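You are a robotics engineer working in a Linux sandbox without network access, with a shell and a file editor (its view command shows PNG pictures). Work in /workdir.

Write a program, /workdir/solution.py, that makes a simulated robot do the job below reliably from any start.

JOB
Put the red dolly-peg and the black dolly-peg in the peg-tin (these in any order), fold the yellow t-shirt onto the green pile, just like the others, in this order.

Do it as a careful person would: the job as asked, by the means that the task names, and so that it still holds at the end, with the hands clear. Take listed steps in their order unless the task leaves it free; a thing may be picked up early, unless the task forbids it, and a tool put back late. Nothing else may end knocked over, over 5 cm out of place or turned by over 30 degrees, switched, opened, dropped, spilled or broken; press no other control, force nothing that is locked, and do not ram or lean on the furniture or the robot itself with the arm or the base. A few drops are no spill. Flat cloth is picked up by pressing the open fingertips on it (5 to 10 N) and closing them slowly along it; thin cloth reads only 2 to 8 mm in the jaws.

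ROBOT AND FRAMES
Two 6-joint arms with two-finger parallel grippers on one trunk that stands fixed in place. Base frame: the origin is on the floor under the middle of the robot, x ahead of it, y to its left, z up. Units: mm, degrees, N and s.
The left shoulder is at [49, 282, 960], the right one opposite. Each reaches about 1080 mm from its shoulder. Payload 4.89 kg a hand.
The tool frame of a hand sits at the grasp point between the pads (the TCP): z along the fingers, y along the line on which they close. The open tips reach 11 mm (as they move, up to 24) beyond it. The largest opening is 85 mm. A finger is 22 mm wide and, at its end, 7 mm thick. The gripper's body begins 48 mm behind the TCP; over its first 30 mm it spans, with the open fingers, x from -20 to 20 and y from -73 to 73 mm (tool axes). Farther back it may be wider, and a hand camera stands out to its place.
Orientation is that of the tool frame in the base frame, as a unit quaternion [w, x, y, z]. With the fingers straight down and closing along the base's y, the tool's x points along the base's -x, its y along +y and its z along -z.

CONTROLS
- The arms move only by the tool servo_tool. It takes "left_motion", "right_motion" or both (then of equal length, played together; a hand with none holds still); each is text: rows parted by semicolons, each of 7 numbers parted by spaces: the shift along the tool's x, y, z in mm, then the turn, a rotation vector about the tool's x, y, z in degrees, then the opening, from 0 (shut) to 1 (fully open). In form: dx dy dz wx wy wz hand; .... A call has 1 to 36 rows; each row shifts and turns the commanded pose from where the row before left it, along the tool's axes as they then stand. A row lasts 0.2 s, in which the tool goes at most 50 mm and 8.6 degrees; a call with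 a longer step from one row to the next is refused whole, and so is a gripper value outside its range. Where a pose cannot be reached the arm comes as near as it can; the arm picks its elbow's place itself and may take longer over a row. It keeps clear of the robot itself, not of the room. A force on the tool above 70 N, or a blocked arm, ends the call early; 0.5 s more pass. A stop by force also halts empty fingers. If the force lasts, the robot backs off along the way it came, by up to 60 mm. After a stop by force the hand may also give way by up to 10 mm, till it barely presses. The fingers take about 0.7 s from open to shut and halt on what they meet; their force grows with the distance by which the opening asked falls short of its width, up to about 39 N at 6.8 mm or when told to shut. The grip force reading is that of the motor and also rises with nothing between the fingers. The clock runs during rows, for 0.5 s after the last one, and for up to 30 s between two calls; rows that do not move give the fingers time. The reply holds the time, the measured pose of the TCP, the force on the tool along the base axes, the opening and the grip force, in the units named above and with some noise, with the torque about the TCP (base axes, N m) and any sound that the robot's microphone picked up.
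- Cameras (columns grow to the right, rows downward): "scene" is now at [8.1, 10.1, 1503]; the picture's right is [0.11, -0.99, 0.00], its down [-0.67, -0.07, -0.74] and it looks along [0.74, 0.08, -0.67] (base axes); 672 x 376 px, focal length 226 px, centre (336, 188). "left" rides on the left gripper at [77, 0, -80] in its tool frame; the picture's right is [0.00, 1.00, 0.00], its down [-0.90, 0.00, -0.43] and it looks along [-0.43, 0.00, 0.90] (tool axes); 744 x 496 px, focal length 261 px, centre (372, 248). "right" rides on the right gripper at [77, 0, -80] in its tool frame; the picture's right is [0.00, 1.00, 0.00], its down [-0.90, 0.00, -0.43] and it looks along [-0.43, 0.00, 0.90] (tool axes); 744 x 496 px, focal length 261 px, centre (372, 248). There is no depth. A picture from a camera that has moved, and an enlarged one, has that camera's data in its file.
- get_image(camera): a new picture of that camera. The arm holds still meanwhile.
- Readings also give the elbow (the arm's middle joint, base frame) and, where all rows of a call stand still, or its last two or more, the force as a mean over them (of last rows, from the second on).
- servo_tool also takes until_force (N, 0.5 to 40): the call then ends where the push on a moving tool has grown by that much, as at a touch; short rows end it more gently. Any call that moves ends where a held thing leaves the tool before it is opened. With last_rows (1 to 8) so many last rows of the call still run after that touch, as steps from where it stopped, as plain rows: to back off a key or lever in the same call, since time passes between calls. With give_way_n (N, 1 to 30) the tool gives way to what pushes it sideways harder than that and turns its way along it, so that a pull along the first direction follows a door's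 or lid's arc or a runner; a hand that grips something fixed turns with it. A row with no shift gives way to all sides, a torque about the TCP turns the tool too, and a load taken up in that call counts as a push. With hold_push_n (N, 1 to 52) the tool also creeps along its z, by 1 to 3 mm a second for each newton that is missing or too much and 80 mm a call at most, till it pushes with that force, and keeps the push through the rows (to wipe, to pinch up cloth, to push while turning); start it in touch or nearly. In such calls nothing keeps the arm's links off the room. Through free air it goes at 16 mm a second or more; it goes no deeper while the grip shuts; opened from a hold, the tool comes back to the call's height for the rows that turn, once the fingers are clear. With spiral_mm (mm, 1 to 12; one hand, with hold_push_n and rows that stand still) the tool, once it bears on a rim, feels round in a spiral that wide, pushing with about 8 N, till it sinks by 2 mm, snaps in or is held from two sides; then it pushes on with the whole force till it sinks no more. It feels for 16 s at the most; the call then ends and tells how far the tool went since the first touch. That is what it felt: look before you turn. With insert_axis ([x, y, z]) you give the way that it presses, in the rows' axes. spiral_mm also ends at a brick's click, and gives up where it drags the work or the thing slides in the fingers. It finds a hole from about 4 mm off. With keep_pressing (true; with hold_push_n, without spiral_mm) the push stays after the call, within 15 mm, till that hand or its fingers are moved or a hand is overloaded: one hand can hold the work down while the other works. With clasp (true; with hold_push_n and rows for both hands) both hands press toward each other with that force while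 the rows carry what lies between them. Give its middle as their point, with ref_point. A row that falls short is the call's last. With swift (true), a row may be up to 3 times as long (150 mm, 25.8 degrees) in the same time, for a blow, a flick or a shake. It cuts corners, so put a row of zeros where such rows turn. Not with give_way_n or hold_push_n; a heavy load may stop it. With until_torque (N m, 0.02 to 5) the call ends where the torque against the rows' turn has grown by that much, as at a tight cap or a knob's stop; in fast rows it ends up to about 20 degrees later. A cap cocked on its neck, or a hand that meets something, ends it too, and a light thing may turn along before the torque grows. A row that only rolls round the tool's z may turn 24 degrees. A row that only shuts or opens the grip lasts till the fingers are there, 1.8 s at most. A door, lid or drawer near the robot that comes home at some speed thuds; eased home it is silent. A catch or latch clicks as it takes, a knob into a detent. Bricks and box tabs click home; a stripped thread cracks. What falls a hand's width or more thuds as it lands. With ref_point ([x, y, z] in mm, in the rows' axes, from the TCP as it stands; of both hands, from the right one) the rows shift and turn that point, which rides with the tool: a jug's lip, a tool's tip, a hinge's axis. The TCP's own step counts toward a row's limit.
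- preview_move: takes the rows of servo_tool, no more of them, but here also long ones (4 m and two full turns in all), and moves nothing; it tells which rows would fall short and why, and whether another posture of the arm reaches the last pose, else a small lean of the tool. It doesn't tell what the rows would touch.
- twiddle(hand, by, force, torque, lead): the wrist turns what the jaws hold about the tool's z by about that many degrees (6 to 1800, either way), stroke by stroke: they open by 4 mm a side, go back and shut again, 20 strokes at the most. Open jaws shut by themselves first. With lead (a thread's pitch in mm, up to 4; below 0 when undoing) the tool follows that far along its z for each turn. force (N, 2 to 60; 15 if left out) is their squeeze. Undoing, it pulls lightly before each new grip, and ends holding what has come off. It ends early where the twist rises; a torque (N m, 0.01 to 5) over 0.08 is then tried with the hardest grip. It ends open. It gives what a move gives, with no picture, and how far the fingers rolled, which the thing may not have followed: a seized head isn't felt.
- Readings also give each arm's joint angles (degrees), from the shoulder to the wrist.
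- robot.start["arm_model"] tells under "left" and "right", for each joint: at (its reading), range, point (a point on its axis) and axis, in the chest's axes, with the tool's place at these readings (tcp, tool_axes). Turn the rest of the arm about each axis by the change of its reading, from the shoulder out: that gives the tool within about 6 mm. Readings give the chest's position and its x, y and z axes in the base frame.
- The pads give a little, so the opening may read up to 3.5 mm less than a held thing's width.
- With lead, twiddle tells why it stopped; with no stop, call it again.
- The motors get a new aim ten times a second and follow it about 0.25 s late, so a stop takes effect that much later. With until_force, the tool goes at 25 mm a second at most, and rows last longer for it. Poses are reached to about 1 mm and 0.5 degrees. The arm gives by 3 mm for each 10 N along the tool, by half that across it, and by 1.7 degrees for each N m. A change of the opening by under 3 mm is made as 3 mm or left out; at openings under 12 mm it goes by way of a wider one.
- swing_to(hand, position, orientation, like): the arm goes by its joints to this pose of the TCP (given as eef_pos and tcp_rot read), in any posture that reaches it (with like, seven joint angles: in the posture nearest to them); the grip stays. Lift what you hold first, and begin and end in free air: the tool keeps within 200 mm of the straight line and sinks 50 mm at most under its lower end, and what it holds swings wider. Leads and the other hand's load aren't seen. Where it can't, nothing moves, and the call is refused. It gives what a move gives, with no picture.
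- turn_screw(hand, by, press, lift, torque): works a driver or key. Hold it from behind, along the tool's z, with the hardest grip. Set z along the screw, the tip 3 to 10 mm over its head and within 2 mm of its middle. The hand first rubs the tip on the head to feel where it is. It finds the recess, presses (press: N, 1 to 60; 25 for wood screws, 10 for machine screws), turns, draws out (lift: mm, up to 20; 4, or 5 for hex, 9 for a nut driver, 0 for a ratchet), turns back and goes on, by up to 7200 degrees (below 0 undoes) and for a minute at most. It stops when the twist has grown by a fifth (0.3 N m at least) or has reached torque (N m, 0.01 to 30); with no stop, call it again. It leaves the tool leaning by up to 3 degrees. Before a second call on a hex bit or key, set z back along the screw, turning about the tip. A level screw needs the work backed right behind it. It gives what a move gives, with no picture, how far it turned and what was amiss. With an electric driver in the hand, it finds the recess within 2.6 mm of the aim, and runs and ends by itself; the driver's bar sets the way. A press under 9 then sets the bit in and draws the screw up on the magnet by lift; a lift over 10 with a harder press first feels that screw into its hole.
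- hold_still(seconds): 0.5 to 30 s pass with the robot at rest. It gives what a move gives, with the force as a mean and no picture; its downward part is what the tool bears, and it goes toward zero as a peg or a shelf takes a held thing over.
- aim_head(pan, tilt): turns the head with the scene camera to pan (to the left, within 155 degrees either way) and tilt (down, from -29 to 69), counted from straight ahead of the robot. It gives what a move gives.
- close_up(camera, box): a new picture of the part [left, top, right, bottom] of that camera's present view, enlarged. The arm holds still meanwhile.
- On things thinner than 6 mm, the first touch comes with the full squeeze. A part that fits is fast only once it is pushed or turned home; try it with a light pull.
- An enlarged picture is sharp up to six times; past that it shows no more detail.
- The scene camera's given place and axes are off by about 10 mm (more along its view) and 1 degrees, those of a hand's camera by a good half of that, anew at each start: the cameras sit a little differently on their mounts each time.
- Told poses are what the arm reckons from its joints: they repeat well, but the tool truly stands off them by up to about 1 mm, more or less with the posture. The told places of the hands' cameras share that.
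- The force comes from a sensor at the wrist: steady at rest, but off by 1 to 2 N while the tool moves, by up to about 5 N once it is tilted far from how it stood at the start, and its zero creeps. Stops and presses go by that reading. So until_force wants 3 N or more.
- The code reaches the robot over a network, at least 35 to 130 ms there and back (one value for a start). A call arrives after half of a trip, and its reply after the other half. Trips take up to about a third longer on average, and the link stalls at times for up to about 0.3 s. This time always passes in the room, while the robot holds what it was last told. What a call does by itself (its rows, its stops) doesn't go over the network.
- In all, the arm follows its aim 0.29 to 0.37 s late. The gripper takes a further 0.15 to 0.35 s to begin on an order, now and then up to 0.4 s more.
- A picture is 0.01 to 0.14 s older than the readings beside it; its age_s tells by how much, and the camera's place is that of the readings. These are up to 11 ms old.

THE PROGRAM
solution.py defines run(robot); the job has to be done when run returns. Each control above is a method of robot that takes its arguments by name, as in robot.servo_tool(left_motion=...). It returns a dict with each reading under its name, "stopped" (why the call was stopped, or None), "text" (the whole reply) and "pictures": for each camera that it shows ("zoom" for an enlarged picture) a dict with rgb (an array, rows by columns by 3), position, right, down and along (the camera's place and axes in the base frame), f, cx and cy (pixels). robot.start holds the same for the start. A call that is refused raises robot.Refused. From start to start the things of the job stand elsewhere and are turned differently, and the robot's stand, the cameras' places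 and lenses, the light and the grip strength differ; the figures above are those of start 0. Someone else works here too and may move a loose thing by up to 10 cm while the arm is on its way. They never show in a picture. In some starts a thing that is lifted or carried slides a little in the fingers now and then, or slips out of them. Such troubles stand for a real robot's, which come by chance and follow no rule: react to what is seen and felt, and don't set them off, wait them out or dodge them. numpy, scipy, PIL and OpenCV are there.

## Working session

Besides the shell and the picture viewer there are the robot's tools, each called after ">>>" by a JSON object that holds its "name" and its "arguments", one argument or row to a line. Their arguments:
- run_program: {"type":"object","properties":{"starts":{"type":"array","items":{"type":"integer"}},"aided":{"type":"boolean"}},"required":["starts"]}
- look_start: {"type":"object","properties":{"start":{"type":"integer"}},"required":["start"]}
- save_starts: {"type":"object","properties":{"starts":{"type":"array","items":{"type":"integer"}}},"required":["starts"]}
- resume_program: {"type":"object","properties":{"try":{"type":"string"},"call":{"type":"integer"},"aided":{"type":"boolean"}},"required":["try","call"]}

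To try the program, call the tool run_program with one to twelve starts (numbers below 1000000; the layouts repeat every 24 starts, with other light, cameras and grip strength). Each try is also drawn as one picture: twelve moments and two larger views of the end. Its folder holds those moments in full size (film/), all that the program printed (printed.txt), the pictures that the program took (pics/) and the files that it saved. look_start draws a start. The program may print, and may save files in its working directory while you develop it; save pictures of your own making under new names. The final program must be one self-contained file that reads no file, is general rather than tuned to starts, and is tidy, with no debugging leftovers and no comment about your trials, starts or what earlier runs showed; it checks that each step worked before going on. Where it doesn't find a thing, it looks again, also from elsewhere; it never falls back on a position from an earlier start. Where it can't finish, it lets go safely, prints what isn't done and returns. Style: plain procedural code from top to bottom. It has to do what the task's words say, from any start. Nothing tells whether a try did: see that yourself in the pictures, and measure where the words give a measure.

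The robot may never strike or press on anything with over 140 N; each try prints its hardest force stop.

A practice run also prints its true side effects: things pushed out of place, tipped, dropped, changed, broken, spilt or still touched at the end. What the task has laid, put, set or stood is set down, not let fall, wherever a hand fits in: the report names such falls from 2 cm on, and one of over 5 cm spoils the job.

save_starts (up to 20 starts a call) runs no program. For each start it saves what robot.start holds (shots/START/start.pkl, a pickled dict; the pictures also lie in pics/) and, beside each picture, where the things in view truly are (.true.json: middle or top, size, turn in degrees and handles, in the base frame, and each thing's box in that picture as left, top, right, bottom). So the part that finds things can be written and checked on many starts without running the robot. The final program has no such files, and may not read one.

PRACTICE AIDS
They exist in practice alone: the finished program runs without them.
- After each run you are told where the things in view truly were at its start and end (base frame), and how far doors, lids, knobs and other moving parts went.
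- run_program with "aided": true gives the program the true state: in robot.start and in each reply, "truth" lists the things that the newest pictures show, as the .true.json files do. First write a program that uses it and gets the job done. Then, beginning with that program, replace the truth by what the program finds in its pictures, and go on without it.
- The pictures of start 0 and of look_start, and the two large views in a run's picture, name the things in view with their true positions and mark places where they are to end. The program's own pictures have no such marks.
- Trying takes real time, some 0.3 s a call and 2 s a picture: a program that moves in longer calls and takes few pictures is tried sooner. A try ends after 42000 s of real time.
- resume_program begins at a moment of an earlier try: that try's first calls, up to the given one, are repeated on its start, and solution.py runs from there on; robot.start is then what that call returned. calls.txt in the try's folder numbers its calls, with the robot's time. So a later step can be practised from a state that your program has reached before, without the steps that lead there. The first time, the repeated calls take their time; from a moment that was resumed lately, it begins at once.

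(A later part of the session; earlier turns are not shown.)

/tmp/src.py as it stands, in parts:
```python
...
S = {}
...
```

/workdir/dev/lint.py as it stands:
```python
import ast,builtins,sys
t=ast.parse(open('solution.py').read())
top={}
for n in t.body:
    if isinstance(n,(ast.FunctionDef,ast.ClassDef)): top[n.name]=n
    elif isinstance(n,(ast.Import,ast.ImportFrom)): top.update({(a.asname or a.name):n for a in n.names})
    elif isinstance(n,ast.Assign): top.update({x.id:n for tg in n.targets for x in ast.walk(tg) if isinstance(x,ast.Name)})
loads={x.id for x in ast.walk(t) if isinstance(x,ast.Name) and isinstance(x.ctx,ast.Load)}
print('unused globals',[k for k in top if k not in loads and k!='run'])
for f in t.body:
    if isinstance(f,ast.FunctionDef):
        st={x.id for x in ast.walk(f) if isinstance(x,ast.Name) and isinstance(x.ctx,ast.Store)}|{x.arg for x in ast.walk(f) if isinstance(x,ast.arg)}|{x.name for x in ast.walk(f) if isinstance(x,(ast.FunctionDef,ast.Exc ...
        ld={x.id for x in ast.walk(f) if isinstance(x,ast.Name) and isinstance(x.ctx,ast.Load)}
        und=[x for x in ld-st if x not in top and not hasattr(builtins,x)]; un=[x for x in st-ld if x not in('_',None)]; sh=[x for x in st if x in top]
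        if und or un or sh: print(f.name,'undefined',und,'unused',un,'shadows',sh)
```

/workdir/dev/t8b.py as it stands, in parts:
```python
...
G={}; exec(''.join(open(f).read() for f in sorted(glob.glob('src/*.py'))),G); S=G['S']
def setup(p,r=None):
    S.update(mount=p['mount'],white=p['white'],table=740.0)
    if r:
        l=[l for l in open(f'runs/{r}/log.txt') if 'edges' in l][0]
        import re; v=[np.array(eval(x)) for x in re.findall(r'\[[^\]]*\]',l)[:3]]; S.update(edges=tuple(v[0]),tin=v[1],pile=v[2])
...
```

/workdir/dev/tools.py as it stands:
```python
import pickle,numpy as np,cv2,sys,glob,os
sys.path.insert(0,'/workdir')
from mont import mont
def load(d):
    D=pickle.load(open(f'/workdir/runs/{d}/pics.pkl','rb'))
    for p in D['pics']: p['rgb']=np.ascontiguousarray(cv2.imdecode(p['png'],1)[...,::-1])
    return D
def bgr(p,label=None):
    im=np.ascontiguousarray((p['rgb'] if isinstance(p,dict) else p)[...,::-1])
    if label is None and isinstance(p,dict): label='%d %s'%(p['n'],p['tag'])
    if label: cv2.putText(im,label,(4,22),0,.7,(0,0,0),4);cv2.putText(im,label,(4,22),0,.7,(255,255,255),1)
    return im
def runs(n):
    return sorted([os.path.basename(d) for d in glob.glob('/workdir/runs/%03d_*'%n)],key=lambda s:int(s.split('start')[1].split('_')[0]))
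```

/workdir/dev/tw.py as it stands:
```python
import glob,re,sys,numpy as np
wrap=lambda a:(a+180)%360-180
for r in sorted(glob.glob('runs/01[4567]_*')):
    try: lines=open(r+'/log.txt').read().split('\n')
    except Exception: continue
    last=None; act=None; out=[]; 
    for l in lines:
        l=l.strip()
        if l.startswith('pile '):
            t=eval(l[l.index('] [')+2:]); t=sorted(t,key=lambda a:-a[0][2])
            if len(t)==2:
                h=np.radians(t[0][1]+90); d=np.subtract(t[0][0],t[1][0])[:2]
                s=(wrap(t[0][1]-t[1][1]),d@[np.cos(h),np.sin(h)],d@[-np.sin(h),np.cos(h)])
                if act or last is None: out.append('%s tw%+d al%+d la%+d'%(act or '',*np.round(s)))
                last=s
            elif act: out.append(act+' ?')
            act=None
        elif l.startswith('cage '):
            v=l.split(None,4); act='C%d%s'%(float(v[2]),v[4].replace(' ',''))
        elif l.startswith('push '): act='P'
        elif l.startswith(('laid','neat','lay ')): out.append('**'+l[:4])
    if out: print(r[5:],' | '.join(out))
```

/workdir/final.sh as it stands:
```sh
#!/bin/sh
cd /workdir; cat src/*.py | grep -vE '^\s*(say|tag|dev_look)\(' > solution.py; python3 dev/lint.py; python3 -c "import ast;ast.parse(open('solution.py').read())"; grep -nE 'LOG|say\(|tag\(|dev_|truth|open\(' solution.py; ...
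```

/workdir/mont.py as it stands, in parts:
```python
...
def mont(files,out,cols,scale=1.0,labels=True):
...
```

>>> {"name": "run_program", "arguments": {
  "starts": [4,21,14,10,16,0,12,3,11,19,2,23],
  "aided": true
}}

```text
start 4: the program ran to its end; ended at 204 s after 120 calls; force stops 0; side effects: pw pile was pushed out of place; picture: runs/019_start4/film.png
truly, at the start (base frame, mm): red dolly-peg middle [839.0, 117.0, 748.0], turned 92.0 degrees; peg tin top [1008.0, -269.0, 744.0], turned -89.0 degrees; black dolly-peg middle [794.0, -55.0, 748.0], turned -159.0 degrees; yellow harvest t-shirt middle [794.0, 374.0, 766.0], its own corners (two of the hem, then the upper outer ends) [[811.0, 366.0, 741.0], [782.0, 426.0, 741.0], [763.0, 464.0, 745.0], [854.0, 296.0, 741.0]], the middle of its top edge [802.0, 489.0, 741.0], 24% lying open; folded harvest t-shirt middle [795.0, -330.0, 771.0], turned -91.0 degrees; folded harvest t-shirt middle [793.0, -329.0, 750.0], turned -94.0 degrees
truly, at the end (base frame, mm): red dolly-peg middle [839.0, 117.0, 748.0], turned 92.0 degrees; peg tin top [1008.0, -269.0, 744.0], turned -89.0 degrees; black dolly-peg middle [794.0, -55.0, 748.0], turned -159.0 degrees; yellow harvest t-shirt middle [794.0, 374.0, 766.0], its own corners (two of the hem, then the upper outer ends) [[811.0, 366.0, 741.0], [782.0, 426.0, 741.0], [763.0, 464.0, 745.0], [854.0, 296.0, 741.0]], the middle of its top edge [802.0, 489.0, 741.0], 24% lying open; folded harvest t-shirt middle [757.0, -269.0, 771.0], turned 87.0 degrees; folded harvest t-shirt middle [752.0, -265.0, 750.0], turned 86.0 degrees
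real 664

start 21: the program ran to its end; ended at 174 s after 102 calls; force stops 0; side effects: pw pile was pushed out of place; picture: runs/019_start21/film.png
truly, at the start (base frame, mm): red dolly-peg middle [671.0, -21.0, 748.0], turned 178.0 degrees; peg tin top [1082.0, -327.0, 744.0], turned -115.0 degrees; black dolly-peg middle [741.0, 199.0, 748.0], turned -155.0 degrees; yellow harvest t-shirt middle [817.0, 314.0, 766.0], its own corners (two of the hem, then the upper outer ends) [[835.0, 306.0, 741.0], [801.0, 364.0, 741.0], [779.0, 400.0, 745.0], [884.0, 241.0, 741.0]], the middle of its top edge [817.0, 429.0, 741.0], 24% lying open; folded harvest t-shirt middle [790.0, -252.0, 771.0], turned -65.0 degrees; folded harvest t-shirt middle [786.0, -252.0, 750.0], turned -68.0 degrees
truly, at the end (base frame, mm): red dolly-peg middle [671.0, -21.0, 748.0], turned 178.0 degrees; peg tin top [1082.0, -327.0, 744.0], turned -115.0 degrees; black dolly-peg middle [741.0, 199.0, 748.0], turned -155.0 degrees; yellow harvest t-shirt middle [817.0, 314.0, 766.0], its own corners (two of the hem, then the upper outer ends) [[835.0, 306.0, 741.0], [801.0, 364.0, 741.0], [779.0, 400.0, 745.0], [884.0, 241.0, 741.0]], the middle of its top edge [817.0, 429.0, 741.0], 24% lying open; folded harvest t-shirt middle [752.0, -264.0, 771.0], turned 90.0 degrees; folded harvest t-shirt middle [748.0, -263.0, 750.0], turned 88.0 degrees
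real 568

start 14: the program ran to its end; ended at 161 s after 97 calls; force stops 0; side effects: pw pile was pushed out of place; picture: runs/019_start14/film.png
truly, at the start (base frame, mm): red dolly-peg middle [680.0, -19.0, 748.0], turned 44.0 degrees; peg tin top [1071.0, -335.0, 744.0], turned -117.0 degrees; black dolly-peg middle [874.0, 99.0, 748.0], turned 173.0 degrees; yellow harvest t-shirt middle [846.0, 325.0, 766.0], its own corners (two of the hem, then the upper outer ends) [[865.0, 322.0, 741.0], [818.0, 370.0, 741.0], [789.0, 400.0, 745.0], [927.0, 269.0, 741.0]], the middle of its top edge [819.0, 436.0, 741.0], 24% lying open; folded harvest t-shirt middle [810.0, -376.0, 771.0], turned -81.0 degrees; folded harvest t-shirt middle [810.0, -367.0, 750.0], turned -84.0 degrees
truly, at the end (base frame, mm): red dolly-peg middle [680.0, -19.0, 748.0], turned 44.0 degrees; peg tin top [1071.0, -335.0, 744.0], turned -117.0 degrees; black dolly-peg middle [874.0, 99.0, 748.0], turned 173.0 degrees; yellow harvest t-shirt middle [846.0, 325.0, 766.0], its own corners (two of the hem, then the upper outer ends) [[865.0, 322.0, 741.0], [818.0, 370.0, 741.0], [789.0, 400.0, 745.0], [927.0, 269.0, 741.0]], the middle of its top edge [819.0, 436.0, 741.0], 24% lying open; folded harvest t-shirt middle [793.0, -274.0, 771.0], turned 89.0 degrees; folded harvest t-shirt middle [789.0, -269.0, 750.0], turned 88.0 degrees
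real 550

start 10: the program ran to its end; ended at 199 s after 115 calls; force stops 0; side effects: pw pile was pushed out of place; picture: runs/019_start10/film.png
truly, at the start (base frame, mm): red dolly-peg middle [708.0, 195.0, 748.0], turned 50.0 degrees; peg tin top [1075.0, -369.0, 744.0], turned -120.0 degrees; black dolly-peg middle [697.0, -20.0, 748.0], turned 132.0 degrees; yellow harvest t-shirt middle [888.0, 307.0, 766.0], its own corners (two of the hem, then the upper outer ends) [[905.0, 300.0, 741.0], [874.0, 359.0, 741.0], [853.0, 396.0, 745.0], [951.0, 231.0, 741.0]], the middle of its top edge [892.0, 422.0, 741.0], 24% lying open; folded harvest t-shirt middle [784.0, -365.0, 771.0], turned -120.0 degrees; folded harvest t-shirt middle [782.0, -357.0, 750.0], turned -122.0 degrees
truly, at the end (base frame, mm): red dolly-peg middle [708.0, 195.0, 748.0], turned 50.0 degrees; peg tin top [1075.0, -369.0, 744.0], turned -120.0 degrees; black dolly-peg middle [697.0, -20.0, 748.0], turned 132.0 degrees; yellow harvest t-shirt middle [888.0, 307.0, 766.0], its own corners (two of the hem, then the upper outer ends) [[905.0, 300.0, 741.0], [874.0, 359.0, 741.0], [853.0, 396.0, 745.0], [951.0, 231.0, 741.0]], the middle of its top edge [892.0, 422.0, 741.0], 24% lying open; folded harvest t-shirt middle [711.0, -261.0, 771.0], turned 89.0 degrees; folded harvest t-shirt middle [704.0, -254.0, 750.0], turned 85.0 degrees
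real 638

start 16: the program ran to its end; ended at 196 s after 115 calls; force stops 0; side effects: pw pile was pushed out of place; picture: runs/019_start16/film.png
truly, at the start (base frame, mm): red dolly-peg middle [719.0, 212.0, 748.0], turned -1.0 degrees; peg tin top [1043.0, -223.0, 744.0], turned -72.0 degrees; black dolly-peg middle [763.0, 84.0, 748.0], turned -111.0 degrees; yellow harvest t-shirt middle [842.0, 359.0, 766.0], its own corners (two of the hem, then the upper outer ends) [[860.0, 354.0, 741.0], [822.0, 409.0, 741.0], [797.0, 443.0, 745.0], [913.0, 291.0, 741.0]], the middle of its top edge [832.0, 474.0, 741.0], 24% lying open; folded harvest t-shirt middle [793.0, -290.0, 771.0], turned -69.0 degrees; folded harvest t-shirt middle [791.0, -286.0, 750.0], turned -72.0 degrees
truly, at the end (base frame, mm): red dolly-peg middle [719.0, 212.0, 748.0], turned -1.0 degrees; peg tin top [1043.0, -223.0, 744.0], turned -72.0 degrees; black dolly-peg middle [763.0, 84.0, 748.0], turned -111.0 degrees; yellow harvest t-shirt middle [842.0, 359.0, 766.0], its own corners (two of the hem, then the upper outer ends) [[860.0, 354.0, 741.0], [822.0, 409.0, 741.0], [797.0, 443.0, 745.0], [913.0, 291.0, 741.0]], the middle of its top edge [832.0, 474.0, 741.0], 24% lying open; folded harvest t-shirt middle [740.0, -259.0, 771.0], turned 88.0 degrees; folded harvest t-shirt middle [734.0, -257.0, 750.0], turned 88.0 degrees
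real 656

start 0: the program ran to its end; ended at 166 s after 102 calls; force stops 0; side effects: pw pile was pushed out of place; picture: runs/019_start0/film.png
truly, at the start (base frame, mm): red dolly-peg middle [729.0, 54.0, 748.0], turned 180.0 degrees; peg tin top [1048.0, -340.0, 744.0], turned -94.0 degrees; black dolly-peg middle [738.0, -31.0, 748.0], turned 94.0 degrees; yellow harvest t-shirt middle [835.0, 323.0, 766.0], its own corners (two of the hem, then the upper outer ends) [[850.0, 312.0, 741.0], [835.0, 377.0, 741.0], [825.0, 418.0, 745.0], [876.0, 233.0, 741.0]], the middle of its top edge [869.0, 433.0, 741.0], 24% lying open; folded harvest t-shirt middle [765.0, -362.0, 771.0], turned -101.0 degrees; folded harvest t-shirt middle [763.0, -362.0, 750.0], turned -104.0 degrees
truly, at the end (base frame, mm): red dolly-peg middle [729.0, 54.0, 748.0], turned 180.0 degrees; peg tin top [1048.0, -340.0, 744.0], turned -94.0 degrees; black dolly-peg middle [738.0, -31.0, 748.0], turned 94.0 degrees; yellow harvest t-shirt middle [835.0, 323.0, 766.0], its own corners (two of the hem, then the upper outer ends) [[850.0, 312.0, 741.0], [835.0, 377.0, 741.0], [825.0, 418.0, 745.0], [876.0, 233.0, 741.0]], the middle of its top edge [869.0, 433.0, 741.0], 24% lying open; folded harvest t-shirt middle [745.0, -261.0, 771.0], turned 88.0 degrees; folded harvest t-shirt middle [738.0, -258.0, 750.0], turned 86.0 degrees
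real 587

start 12: the program ran to its end; ended at 169 s after 102 calls; force stops 0; side effects: pw pile was pushed out of place; picture: runs/019_start12/film.png
truly, at the start (base frame, mm): red dolly-peg middle [891.0, 74.0, 748.0], turned -39.0 degrees; peg tin top [1106.0, -352.0, 744.0], turned -68.0 degrees; black dolly-peg middle [784.0, 13.0, 748.0], turned 32.0 degrees; yellow harvest t-shirt middle [869.0, 300.0, 766.0], its own corners (two of the hem, then the upper outer ends) [[886.0, 292.0, 741.0], [857.0, 352.0, 741.0], [838.0, 390.0, 745.0], [929.0, 222.0, 741.0]], the middle of its top edge [878.0, 415.0, 741.0], 24% lying open; folded harvest t-shirt middle [825.0, -400.0, 771.0], turned -72.0 degrees
truly, at the end (base frame, mm): red dolly-peg middle [891.0, 74.0, 748.0], turned -39.0 degrees; peg tin top [1106.0, -352.0, 744.0], turned -68.0 degrees; black dolly-peg middle [784.0, 13.0, 748.0], turned 32.0 degrees; yellow harvest t-shirt middle [869.0, 300.0, 766.0], its own corners (two of the hem, then the upper outer ends) [[886.0, 292.0, 741.0], [857.0, 352.0, 741.0], [838.0, 390.0, 745.0], [929.0, 222.0, 741.0]], the middle of its top edge [878.0, 415.0, 741.0], 24% lying open; folded harvest t-shirt middle [747.0, -254.0, 771.0], turned 90.0 degrees; folded harvest t-shirt middle [744.0, -253.0, 750.0], turned 88.0 degrees
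real 571

start 3: the program ran to its end; ended at 251 s after 145 calls; force stops 1, the hardest at 70 N; side effects: pw pile was pushed out of place; picture: runs/019_start3/film.png
truly, at the start (base frame, mm): red dolly-peg middle [721.0, 126.0, 748.0], turned -114.0 degrees; peg tin top [1072.0, -287.0, 744.0], turned -92.0 degrees; black dolly-peg middle [830.0, 236.0, 748.0], turned 10.0 degrees; yellow harvest t-shirt middle [795.0, 479.0, 766.0], its own corners (two of the hem, then the upper outer ends) [[812.0, 472.0, 741.0], [778.0, 529.0, 741.0], [756.0, 565.0, 745.0], [861.0, 406.0, 741.0]], the middle of its top edge [793.0, 594.0, 741.0], 24% lying open; folded harvest t-shirt middle [778.0, -295.0, 771.0], turned -95.0 degrees; folded harvest t-shirt middle [776.0, -296.0, 750.0], turned -98.0 degrees
truly, at the end (base frame, mm): red dolly-peg middle [721.0, 126.0, 748.0], turned -114.0 degrees; peg tin top [1072.0, -287.0, 744.0], turned -92.0 degrees; black dolly-peg middle [830.0, 236.0, 748.0], turned 10.0 degrees; yellow harvest t-shirt middle [795.0, 479.0, 766.0], its own corners (two of the hem, then the upper outer ends) [[812.0, 472.0, 741.0], [778.0, 529.0, 741.0], [756.0, 565.0, 745.0], [861.0, 406.0, 741.0]], the middle of its top edge [793.0, 594.0, 741.0], 24% lying open; folded harvest t-shirt middle [729.0, -278.0, 771.0], turned 96.0 degrees; folded harvest t-shirt middle [722.0, -274.0, 750.0], turned 93.0 degrees
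real 792

start 11: the program ran to its end; ended at 93 s after 68 calls; force stops 0; side effects: pw pile was pushed out of place; picture: runs/019_start11/film.png
truly, at the start (base frame, mm): red dolly-peg middle [716.0, 57.0, 748.0], turned 123.0 degrees; peg tin top [1030.0, -445.0, 744.0], turned -123.0 degrees; black dolly-peg middle [650.0, -22.0, 748.0], turned 82.0 degrees; yellow harvest t-shirt middle [851.0, 279.0, 766.0], its own corners (two of the hem, then the upper outer ends) [[866.0, 268.0, 741.0], [849.0, 333.0, 741.0], [838.0, 373.0, 745.0], [893.0, 190.0, 741.0]], the middle of its top edge [882.0, 390.0, 741.0], 24% lying open; folded harvest t-shirt middle [761.0, -395.0, 771.0], turned -88.0 degrees; folded harvest t-shirt middle [760.0, -391.0, 750.0], turned -91.0 degrees
truly, at the end (base frame, mm): red dolly-peg middle [716.0, 57.0, 748.0], turned 123.0 degrees; peg tin top [1030.0, -445.0, 744.0], turned -123.0 degrees; black dolly-peg middle [650.0, -22.0, 748.0], turned 82.0 degrees; yellow harvest t-shirt middle [851.0, 279.0, 766.0], its own corners (two of the hem, then the upper outer ends) [[866.0, 268.0, 741.0], [849.0, 333.0, 741.0], [838.0, 373.0, 745.0], [893.0, 190.0, 741.0]], the middle of its top edge [882.0, 390.0, 741.0], 24% lying open; folded harvest t-shirt middle [787.0, -243.0, 771.0], turned 90.0 degrees; folded harvest t-shirt middle [777.0, -235.0, 750.0], turned 86.0 degrees
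Traceback (most recent call last):
  File "solution.py", line 1870, in run
    main(_wrap_robot(robot))
    ~~~~^^^^^^^^^^^^^^^^^^^^
  File "solution.py", line 1926, in main
    face_pile(goal + 20); face_pile(goal)
                          ~~~~~~~~~^^^^^^
  File "solution.py", line 1515, in face_pile
    look_at_pile()
    ~~~~~~~~~~~~^^
  File "solution.py", line 1434, in look_at_pile
    raise GiveUp("the pile was not found")
<run_path>.GiveUp: the pile was not found

real 306

start 19: the program ran to its end; ended at 194 s after 118 calls; force stops 0; side effects: pw pile was pushed out of place; picture: runs/019_start19/film.png
truly, at the start (base frame, mm): red dolly-peg middle [722.0, 255.0, 748.0], turned -25.0 degrees; peg tin top [1030.0, -147.0, 744.0], turned -74.0 degrees; black dolly-peg middle [681.0, 389.0, 748.0], turned 162.0 degrees; yellow harvest t-shirt middle [817.0, 544.0, 766.0], its own corners (two of the hem, then the upper outer ends) [[835.0, 537.0, 741.0], [801.0, 595.0, 741.0], [780.0, 631.0, 745.0], [883.0, 470.0, 741.0]], the middle of its top edge [818.0, 659.0, 741.0], 24% lying open; folded harvest t-shirt middle [761.0, -195.0, 771.0], turned -82.0 degrees; folded harvest t-shirt middle [761.0, -187.0, 750.0], turned -85.0 degrees
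truly, at the end (base frame, mm): red dolly-peg middle [722.0, 255.0, 748.0], turned -25.0 degrees; peg tin top [1030.0, -147.0, 744.0], turned -74.0 degrees; black dolly-peg middle [681.0, 389.0, 748.0], turned 162.0 degrees; yellow harvest t-shirt middle [817.0, 544.0, 766.0], its own corners (two of the hem, then the upper outer ends) [[835.0, 537.0, 741.0], [801.0, 595.0, 741.0], [780.0, 631.0, 745.0], [883.0, 470.0, 741.0]], the middle of its top edge [818.0, 659.0, 741.0], 24% lying open; folded harvest t-shirt middle [753.0, -271.0, 771.0], turned 93.0 degrees; folded harvest t-shirt middle [746.0, -272.0, 750.0], turned 90.0 degrees
real 629

start 2: the program ran to its end; ended at 187 s after 112 calls; force stops 0; side effects: pw pile was pushed out of place; picture: runs/019_start2/film.png
truly, at the start (base frame, mm): red dolly-peg middle [721.0, 109.0, 748.0], turned -95.0 degrees; peg tin top [1078.0, -333.0, 744.0], turned -104.0 degrees; black dolly-peg middle [657.0, -40.0, 748.0], turned 104.0 degrees; yellow harvest t-shirt middle [783.0, 381.0, 766.0], its own corners (two of the hem, then the upper outer ends) [[798.0, 371.0, 741.0], [778.0, 435.0, 741.0], [765.0, 475.0, 745.0], [830.0, 295.0, 741.0]], the middle of its top edge [808.0, 493.0, 741.0], 24% lying open; folded harvest t-shirt middle [800.0, -304.0, 771.0], turned -87.0 degrees; folded harvest t-shirt middle [800.0, -299.0, 750.0], turned -89.0 degrees
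truly, at the end (base frame, mm): red dolly-peg middle [721.0, 109.0, 748.0], turned -95.0 degrees; peg tin top [1078.0, -333.0, 744.0], turned -104.0 degrees; black dolly-peg middle [657.0, -40.0, 748.0], turned 104.0 degrees; yellow harvest t-shirt middle [783.0, 381.0, 766.0], its own corners (two of the hem, then the upper outer ends) [[798.0, 371.0, 741.0], [778.0, 435.0, 741.0], [765.0, 475.0, 745.0], [830.0, 295.0, 741.0]], the middle of its top edge [808.0, 493.0, 741.0], 24% lying open; folded harvest t-shirt middle [735.0, -288.0, 771.0], turned 92.0 degrees; folded harvest t-shirt middle [735.0, -284.0, 750.0], turned 87.0 degrees
real 628

start 23: the program ran to its end; ended at 179 s after 110 calls; force stops 0; side effects: pw pile was pushed out of place; picture: runs/019_start23/film.png
truly, at the start (base frame, mm): red dolly-peg middle [642.0, 248.0, 748.0], turned 137.0 degrees; peg tin top [1066.0, -192.0, 744.0], turned -56.0 degrees; black dolly-peg middle [741.0, 161.0, 748.0], turned 50.0 degrees; yellow harvest t-shirt middle [817.0, 475.0, 766.0], its own corners (two of the hem, then the upper outer ends) [[836.0, 472.0, 741.0], [790.0, 521.0, 741.0], [760.0, 551.0, 745.0], [898.0, 418.0, 741.0]], the middle of its top edge [790.0, 586.0, 741.0], 24% lying open; folded harvest t-shirt middle [780.0, -223.0, 771.0], turned -64.0 degrees; folded harvest t-shirt middle [776.0, -223.0, 750.0], turned -66.0 degrees
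truly, at the end (base frame, mm): red dolly-peg middle [642.0, 248.0, 748.0], turned 137.0 degrees; peg tin top [1066.0, -192.0, 744.0], turned -56.0 degrees; black dolly-peg middle [741.0, 161.0, 748.0], turned 50.0 degrees; yellow harvest t-shirt middle [817.0, 475.0, 766.0], its own corners (two of the hem, then the upper outer ends) [[836.0, 472.0, 741.0], [790.0, 521.0, 741.0], [760.0, 551.0, 745.0], [898.0, 418.0, 741.0]], the middle of its top edge [790.0, 586.0, 741.0], 24% lying open; folded harvest t-shirt middle [728.0, -257.0, 771.0], turned 90.0 degrees; folded harvest t-shirt middle [720.0, -256.0, 750.0], turned 90.0 degrees
real 588
```

```bash
cd /workdir && ./final.sh | tail -1; sed -i "s#runs/01\[4567\]_\*#runs/01[4-9]_*#; s#elif l.startswith(('laid','neat','lay ')): out.append('\*\*'+l\[:4\])#elif l.startswith('variant '): out.append('\\\\n    '+l[8:])#; s#s=(wrap#s=(wrap#; s#out.append('%s tw%+d al%+d la%+d'%(act or '',\*np.round(s)))#out.append('%s tw%+d (%d,%d)'%(act or '',*np.round(s)))#" dev/tw.py; python3 dev/tw.py | sed -n '/^019/,$p'
```

```text
b6127da1d58caab788dc53d256b11980  solution.py
019_start0  tw+3 (2,0) | P tw+1 (1,4) | 
    F | C50[20,20,10,10] tw+2 (4,-3) | C80[20,20,20,20] tw+2 (4,-1) | C68[20,20,20,20] tw+1 (2,2) | C-27[20,24,20,20] tw+2 (0,4) | 
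    B | C50[10,10,10,10] tw+2 (5,0) | C90[10,10,10,10] tw+3 (0,-6) | C58[10,10,10,10] tw+3 (-4,0) | C-26[10,16,10,10] tw+2 (-4,4) | 
    C | C40[20,20,20,20] tw+2 (-1,2) | C90[20,20,20,20] tw+3 (-3,0) | C64[20,20,20,20] tw+3 (-6,3) | C-26[20,21,20,20] tw+2 (-7,3)
019_start10  tw+2 (6,-6) | P tw+3 (-1,-5) | P tw+1 (1,-4) | 
    C | C70[20,20,10,10] tw+2 (1,-2) | C80[20,20,20,20] tw+3 (-3,-4) | C57[20,20,20,20] tw+2 (-6,0) | C-8[20,20,20,20] tw+2 (-11,-6) | C-15[20,20,20,20] tw+2 (-8,3) | 
    G | C50[30,30,30,30] tw+2 (-5,-2) | C90[30,30,30,30] tw+1 (4,3) | C60[30,30,30,30] tw+0 (-2,3) | C-21[30,30,30,30] tw+1 (-2,3) | 
    E | C50[20,20,20,20] tw+0 (2,-1) | C90[20,20,20,20] tw+3 (-2,-4) | C53[20,20,20,20] tw+4 (-7,4) | C-27[20,20,20,20] tw+4 (-7,7)
019_start11  tw+3 (1,-4) | P tw+1 (-1,-5) | 
    B | C40[10,10,10,10] tw+1 (5,-1) | C80[10,10,10,10] tw+12 (-5,17) | C58[10,10,10,10] tw+13 (-12,13)
019_start12  tw+2 (0,-6) | P tw+2 (1,-4) | 
    G | C20[30,30,30,30] tw+1 (4,-1) | C100[31,30,30,24] tw+2 (5,-4) | C52[30,30,30,30] tw+2 (1,3) | C-26[30,30,30,30] tw-1 (-2,-3) | 
    C | C40[20,20,20,20] tw+0 (2,-1) | C100[22,20,20,20] tw+1 (5,0) | C59[20,20,20,20] tw+0 (0,3) | C-24[20,21,20,20] tw+1 (0,3) | 
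    A | C40[20,20,20,20] tw+1 (3,2) | C100[21,20,20,20] tw+1 (1,-2) | C56[20,20,20,20] tw+1 (-3,1) | C-22[20,21,20,20] tw+2 (-3,1)
019_start14  tw+3 (-1,-9) | P tw+2 (-1,-8) | 
    B | C30[10,10,10,10] tw+2 (6,0) | C-60[10,31,10,10] tw+1 (2,2) | C60[10,10,10,10] tw+0 (5,0) | C80[13,10,10,10] tw+8 (-4,14) | 
    F | C-70[10,37,20,20] tw+6 (1,9) | C-46[20,20,20,20] tw+2 (-4,3) | C-21[20,32,20,20] tw+1 (-4,4) | 
    A | C50[20,20,20,17] tw+0 (-2,1) | C90[22,20,20,16] tw+1 (3,4) | C56[21,20,20,20] tw+0 (-4,5) | C-22[20,30,20,20] tw+1 (-4,5)
019_start16  tw+3 (0,-4) | P tw+4 (-5,1) | P tw+2 (-4,2) | 
    E | C20[20,20,10,10] tw+3 (-3,5) | C90[20,20,10,10] tw+10 (2,3) | C46[20,20,20,20] tw+10 (-6,8) | C-25[20,20,20,20] tw+5 (-7,5) | 
    A | C40[20,20,20,20] tw+3 (-6,1) | C90[20,20,20,20] tw+6 (5,8) | C63[20,20,20,20] tw+3 (-2,4) | C-24[20,20,20,20] tw+4 (-2,4) | P tw+3 (-2,5) | 
    F | C40[20,20,20,20] tw+2 (1,4) | C90[20,20,20,20] tw+2 (0,5) | C67[20,20,20,20] tw+0 (-5,3) | C-23[20,21,20,20] tw+0 (-6,2)
019_start19  tw+3 (-1,-8) | P tw+3 (-2,-9) | 
    E | C40[20,20,10,10] tw+3 (5,-2) | C80[20,20,20,20] tw+2 (4,0) | C58[20,20,20,20] tw+3 (1,6) | C-8[20,20,20,20] tw+3 (-5,-3) | C-14[20,20,20,20] tw+3 (-2,7) | 
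    F | C40[20,20,20,20] tw+2 (0,4) | C90[20,20,20,20] tw+3 (1,3) | C69[20,20,20,20] tw+3 (-4,3) | C-23[20,22,20,20] tw+3 (-4,5) | 
    C | C40[20,20,20,20] tw+3 (-1,4) | C100[20,20,20,20] tw+3 (-2,-1) | C55[20,20,20,20] tw+3 (-6,1) | C-24[20,21,20,20] tw+3 (-7,2) | P tw+3 (-7,-1)
019_start2  tw+2 (0,-5) | P tw+3 (-11,-8) | P tw+3 (-10,-8) | 
    G | C30[30,30,30,30] tw+2 (-5,-2) | C90[30,30,30,29] tw+2 (4,0) | C58[30,30,30,30] tw+2 (1,4) | C-26[30,30,30,30] tw+1 (-3,-3) | 
    A | C40[20,20,20,20] tw+1 (0,-3) | C100[21,20,10,10] tw+5 (0,-5) | C59[20,20,20,20] tw+4 (-8,-2) | C-24[20,21,20,20] tw+2 (-6,2) | 
    E | C50[20,20,10,10] tw+4 (-4,-3) | C90[21,20,10,10] tw+8 (5,1) | C52[20,20,20,20] tw+9 (0,9) | C-8[20,20,20,20] tw+7 (1,6) | C-25[20,20,20,20] tw+5 (0,4)
019_start21  tw+3 (4,-2) | P tw+3 (-4,-1) | 
    A | C20[20,20,10,10] tw+2 (-2,-5) | C80[20,20,20,20] tw+2 (6,-1) | C56[20,20,20,20] tw+1 (0,3) | C-26[20,23,20,20] tw+1 (-1,4) | 
    E | C50[20,20,20,20] tw+1 (2,-1) | C90[21,20,20,20] tw+4 (-2,-3) | C56[20,20,20,20] tw+3 (-7,0) | C-24[20,20,20,20] tw+3 (-7,1) | 
    G | C40[30,30,30,30] tw+2 (-4,0) | C100[30,30,30,26] tw+2 (1,0) | C57[30,30,30,30] tw+2 (-4,0) | C-21[30,30,30,30] tw+2 (-4,1)
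019_start23  tw+2 (4,-2) | P tw+1 (-6,-4) | 
    F | C20[20,20,20,20] tw+1 (-2,-2) | C90[20,20,10,10] tw+2 (2,0) | C58[20,20,20,20] tw+2 (-1,5) | C-8[20,20,20,20] tw+2 (-6,-4) | C-15[20,20,20,20] tw+2 (-3,5) | 
    B | C50[10,10,10,10] tw+2 (-1,4) | C80[10,10,10,10] tw+3 (-1,6) | C64[10,10,10,10] tw+2 (-4,7) | C-26[10,13,10,10] tw+1 (-7,5) | 
    G | C50[30,30,30,30] tw+0 (-5,0) | C90[30,30,30,30] tw+0 (-2,0) | C55[30,30,30,30] tw+0 (-7,3) | C-20[30,30,30,30] tw+0 (-8,1)
019_start3  tw+3 (2,1) | P tw+3 (-1,-3) | 
    C | C40[20,20,20,20] tw+2 (2,-4) | C80[20,20,20,20] tw+2 (4,-4) | C64[20,20,20,20] tw+2 (0,1) | C-8[20,20,20,20] tw+2 (-4,-7) | C-15[20,23,20,20] tw+2 (-2,2) | 
    E | C50[20,20,20,20] tw+4 (2,2) | C90[22,20,20,20] tw+3 (1,3) | C57[20,20,20,20] tw+3 (-3,-3) | C-23[20,20,20,20] tw+3 (-3,0) | 
    B | C40[10,10,10,10] tw+2 (1,-1) | C-70[10,31,10,10] tw+2 (1,-3) | C70[10,10,10,10] tw+1 (1,1) | C-70[10,31,10,10] tw+1 (1,-2) | C70[10,10,10,10] tw+1 (1,1) | C-80[10,35,10,10] tw-1 (-4,1) | C20[10,10,10,10] tw+0 (0,4) | C-70[10,29,10,10] tw-1 (1,1) | C80[10,10,10,10] tw-1 (0,3) | C90[10,10,10,10] tw+3 (1,6) | C34[10,10,10,10] tw+3 (-7,5)
019_start4  tw+3 (2,-1) | P tw+1 (0,-3) | 
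    A | C40[20,20,20,20] tw+1 (3,-3) | C90[22,20,20,20] tw+2 (5,-1) | C56[20,20,20,20] tw+1 (3,3) | C-9[20,20,20,20] tw+1 (-3,-5) | C-16[20,25,20,20] tw+1 (-1,5) | 
    C | C50[20,20,20,20] tw+1 (4,0) | C90[21,20,20,20] tw+0 (3,0) | C57[20,20,20,20] tw+1 (0,4) | C-22[20,25,20,20] tw+1 (-2,5) | 
    B | C40[10,10,10,10] tw+1 (1,3) | C-70[10,36,10,10] tw+0 (1,1) | C80[10,10,10,10] tw-1 (1,1) | C90[11,10,10,10] tw+1 (0,-3) | C57[10,10,10,10] tw+2 (-5,2) | C-24[10,18,10,10] tw+1 (-5,4)
```

```bash
cd /workdir && grep -v get_image runs/019_start3/log.txt | grep -B9 -A8 -i 'force' | cut -c1-260; echo ======; grep -v get_image runs/019_start11/log.txt | tail -42 | cut -c1-220
```

```text
#108 t=178.9 real 6 rows 10 {'swift': True} l [707.9, -114.1, 1127.2] F[-0.4, 0.8, -0.3] w84.7 g0 r [730.5, -433.1, 1130.1] F[0.1, 0.5, -0.2] w85.2 g0 
   pile [738.6, -283.5, 330.5, 212.3, 178.4, 39.7] [([741.0, -286.0, 771.0], -119.0), ([741.0, -284.0, 750.0], -120.0)]
   cage 229.5 70.0 -119.5 [10, 10, 10, 10]
#111 t=182.1 real 6 rows 9 {'swift': True} l [740.0, -137.2, 863.2] F[0.5, -0.7, -0.4] w0.0 g16 r [737.6, -428.4, 865.4] F[-0.2, 0.5, 0.1] w0.0 g16 
#112 t=186.8 real 14 rows 20  l [598.6, -237.3, 862.9] F[-0.8, 0.3, -1.2] w0.0 g16 r [879.3, -327.9, 865.4] F[-0.2, 0.2, -0.2] w0.0 g16 
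#113 t=189.6 real 6 rows 10 {'swift': True} l [707.5, -113.4, 1126.6] F[-1.0, 1.1, -0.1] w85.2 g0 r [729.7, -433.1, 1129.7] F[-0.1, 1.2, -0.8] w85.2 g0 
   pile [737.2, -279.1, 402.7, 211.4, 176.2, 39.7] [([740.0, -277.0, 771.0], -48.0), ([740.0, -279.0, 750.0], -49.0)]
   cage -202.7 -80.0 -47.3 [10, 35, 10, 10]
#116 t=193.5 real 7 rows 10 {'swift': True} l [703.4, -137.5, 863.0] F[-1.2, 0.7, -0.5] w0.0 g17 r [770.5, -419.3, 865.8] F[0.2, 0.2, 0.0] w0.0 g16 
#117 t=195.9 real 7 rows 22  l [757.1, -158.4, 766.0] F[-0.7, 0.3, -1.2] w0.0 g17 r [714.3, -399.7, 768.3] F[-0.2, -0.9, -0.4] w0.0 g17 stopped in row 10 (left hand): the force on the tool passed its limit at 70 N (the reading
#118 t=198.8 real 7 rows 11 {'swift': True} l [707.4, -109.4, 1128.8] F[0.3, 0.9, -0.4] w85.2 g0 r [730.9, -429.6, 1128.5] F[0.2, 0.9, -0.4] w85.2 g0 
   pile [734.5, -278.9, 379.4, 212.4, 176.8, 39.7] [([738.0, -278.0, 771.0], -72.0), ([742.0, -278.0, 750.0], -71.0)]
   cage 160.6 20.0 -70.6 [10, 10, 10, 10]
#121 t=202.1 real 6 rows 8 {'swift': True} l [626.2, -183.2, 865.0] F[0.3, 0.3, -0.6] w0.0 g16 r [844.6, -373.5, 864.2] F[0.2, 0.3, 0.3] w0.0 g16 
#122 t=205.6 real 9 rows 14  l [596.7, -232.2, 864.4] F[-1.1, 0.1, -1.2] w0.0 g15 r [874.3, -324.3, 864.2] F[-0.1, 0.3, -0.1] w0.0 g16 
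#123 t=208.3 real 5 rows 10 {'swift': True} l [706.9, -109.4, 1128.5] F[-0.6, 0.4, -0.8] w85.2 g0 r [731.1, -429.4, 1128.8] F[0.5, 0.6, 0.1] w85.2 g0 
   pile [731.8, -275.7, 400.9, 211.1, 176.1, 39.7] [([734.0, -273.0, 771.0], -50.0), ([736.0, -276.0, 750.0], -50.0)]
   cage -220.9 -70.0 -49.1 [10, 29, 10, 10]
======
#28 t=39.8 real 6 rows 11 {'swift': True} l [705.8, -106.5, 1130.5] F[-0.8, 0.4, 0.7] w85.2 g0 r [730.0, -424.7, 1130.0] F[0.2, 0.0, -0.1] w85.2 g0 
   pile [737.1, -283.5, 4.9, 219.4, 178.8, 39.4] [([745.0, -283.0, 771.0], -86.0), ([746.0, -278.0, 750.0], -87.0)]
   variant B
   cage 195.1 40.0 -85.1 [10, 10, 10, 10]
#31 t=43.1 real 6 rows 7 {'swift': True} l [651.8, -163.0, 865.9] F[-1.0, -0.2, 0.7] w0.0 g26 r [823.3, -403.8, 865.1] F[-0.8, 0.2, 0.6] w0.0 g26 
#32 t=46.2 real 11 rows 12  l [611.9, -270.6, 768.0] F[-1.0, 1.0, 0.7] w0.0 g26 r [863.1, -295.5, 767.8] F[-0.1, -0.5, 1.3] w0.0 g25 
#35 t=48.5 real 6 rows 6  l [590.9, -252.0, 866.3] F[-1.1, -0.2, 0.0] w0.0 g26 r [883.1, -314.0, 866.0] F[-1.0, 0.0, 0.7] w0.0 g26 
#36 t=51.5 real 8 rows 11 {'swift': True} l [706.6, -114.3, 1129.6] F[-0.7, -0.4, 0.3] w85.2 g0 r [729.6, -433.4, 1129.8] F[0.4, 0.5, -0.9] w85.2 g0 
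   pile [742.1, -275.8, 54.4, 212.8, 176.7, 39.4] [([744.0, -273.0, 771.0], -38.0), ([740.0, -276.0, 750.0], -39.0)]
   cage 145.6 80.0 -125.6 [10, 10, 10, 10]
#39 t=55.0 real 7 rows 9 {'swift': True} l [782.5, -126.8, 865.8] F[-0.8, -0.5, 0.2] w0.0 g27 r [701.0, -423.5, 865.4] F[-0.4, 0.3, 0.4] w0.0 g29 
#40 t=59.0 real 15 rows 16  l [618.2, -234.6, 767.9] F[-0.8, 0.8, 0.1] w0.0 g26 r [866.2, -316.3, 767.7] F[0.3, -0.6, 1.5] w0.0 g29 
#43 t=61.3 real 6 rows 6  l [597.9, -215.6, 866.2] F[-1.4, 0.1, 0.2] w0.0 g26 r [885.8, -335.9, 865.8] F[-0.6, 0.2, 0.6] w0.0 g28 
#44 t=64.2 real 7 rows 11 {'swift': True} l [705.9, -107.2, 1129.5] F[-0.7, -0.7, 0.4] w85.2 g0 r [729.2, -426.2, 1129.9] F[0.3, 0.2, -1.0] w85.2 g0 
   pile [748.5, -266.9, 141.1, 216.6, 190.1, 39.4] [([748.0, -271.0, 771.0], 51.0), ([755.0, -255.0, 750.0], 39.0)]
   cage 58.9 58.9 -128.9 [10, 10, 10, 10]
#47 t=67.6 real 7 rows 10 {'swift': True} l [775.0, -117.7, 865.2] F[-0.4, -0.5, 0.4] w0.0 g29 r [721.7, -415.9, 865.6] F[-0.5, 0.4, 0.0] w0.0 g27 
#48 t=71.2 real 14 rows 14  l [639.0, -196.9, 767.4] F[-0.9, 0.0, 0.8] w0.0 g28 r [857.7, -336.3, 767.4] F[-1.1, -0.6, 1.1] w0.0 g27 
#51 t=73.5 real 6 rows 6  l [628.3, -170.8, 865.2] F[-0.8, -1.0, -0.4] w0.0 g29 r [868.8, -362.1, 865.0] F[-0.8, 0.1, 0.3] w0.0 g27 
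#52 t=76.0 real 6 rows 9 {'swift': True} l [714.0, -104.4, 1130.2] F[-1.7, -0.5, 0.5] w85.2 g0 r [729.4, -416.5, 1129.5] F[0.3, 0.1, -1.0] w85.2 g0 
   pile [780.7, -244.0, 195.0, 221.9, 192.8, 39.4] [([788.0, -247.0, 771.0], 105.0), ([773.0, -238.0, 750.0], 92.0)]
   cage -15.0 -15.0 -75.0 [10, 19, 10, 10]
#55 t=78.9 real 6 rows 8 {'swift': True} l [819.6, -94.8, 866.3] F[-1.0, -0.7, 1.1] w0.0 g28 r [742.1, -393.4, 864.7] F[-0.9, 0.1, 1.0] w0.0 g27 
#56 t=81.5 real 8 rows 9  l [858.4, -137.9, 769.4] F[-1.5, -0.3, -0.1] w0.0 g29 r [699.5, -348.1, 766.9] F[-0.7, 0.0, 0.4] w0.0 g27 
#59 t=83.8 real 5 rows 6  l [860.9, -110.0, 866.2] F[-0.8, -0.3, -0.1] w0.0 g29 r [697.6, -375.5, 864.9] F[-0.7, 0.1, -0.1] w0.0 g27 
#60 t=86.3 real 6 rows 8 {'swift': True} l [722.3, -88.3, 1130.0] F[-0.5, -0.3, -0.2] w84.9 g0 r [729.6, -393.6, 1130.2] F[0.3, 0.3, -0.8] w85.2 g0 
#63 t=89.3 real 8 rows 4 {'swift': True} l [730.9, 105.6, 1129.8] F[-0.9, -0.2, 0.5] w84.9 g0 r [729.6, -194.9, 1129.7] F[0.3, 0.4, -0.6] w85.2 g0 
#66 t=92.8 real 7 rows 7 {'swift': True} l [627.0, -185.3, 1129.8] F[-0.1, -0.2, 0.7] w84.9 g0 r [729.7, -592.3, 1129.7] F[0.2, 0.0, -0.7] w85.2 g0 
   Traceback (most recent call last):
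  File "solution.py", line 1870, in run
    main(_wrap_robot(robot))
    ~~~~^^^^^^^^^^^^^^^^^^^^
  File "solution.py", line 1926, in main
    face_pile(goal + 20); face_pile(goal)
                          ~~~~~~~~~^^^^^^
  File "solution.py", line 1515, in face_pile
    look_at_pile()
    ~~~~~~~~~~~~^^
  File "solution.py", line 1434, in look_at_pile
    raise GiveUp("the pile was not found")
<run_path>.GiveUp: the pile was not found
```

```bash
cd /workdir && cat > dev/t32.py <<'E'
from t8b import *
ims=[]
for r in ('019_start11','019_start16','019_start12'):
    D=load(r); ps=[p for p in D['pics'] if p['tag']=='touch'][2:4]
    for p in ps: ims.append(cv2.resize(bgr(dict(p,rgb=np.clip(255*(p['rgb'][90:400,170:574]/255.)**.7,0,255).astype(np.uint8)),r[4:]+' '+p['camera']),None,fx=1.4,fy=1.4))
mont(ims,'v/a.png',2)
D=load('019_start11'); ps=[p for p in D['pics'] if p['camera']!='scene'][-8:]
S.update(edges=(590.,-805.,600.))
for a,b in zip(ps[::2],ps[1::2]):
    setup(a); px=lambda p:G['ndimage'].binary_fill_holes(G['morph'](G['colours'](p)['green'],cv2.MORPH_CLOSE,2))
    m=G['footprint']([a,b],35.,px); print(a['n'],a['tag'],m is not None and m.sum()*4,.8*221.9*192.8)
E
cd /workdir && python3 dev/t32.py
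```

```text
57 touch 9492 34225.85600000001
61  32484 34225.85600000001
64  32988 34225.85600000001
67  32484 34225.85600000001
```

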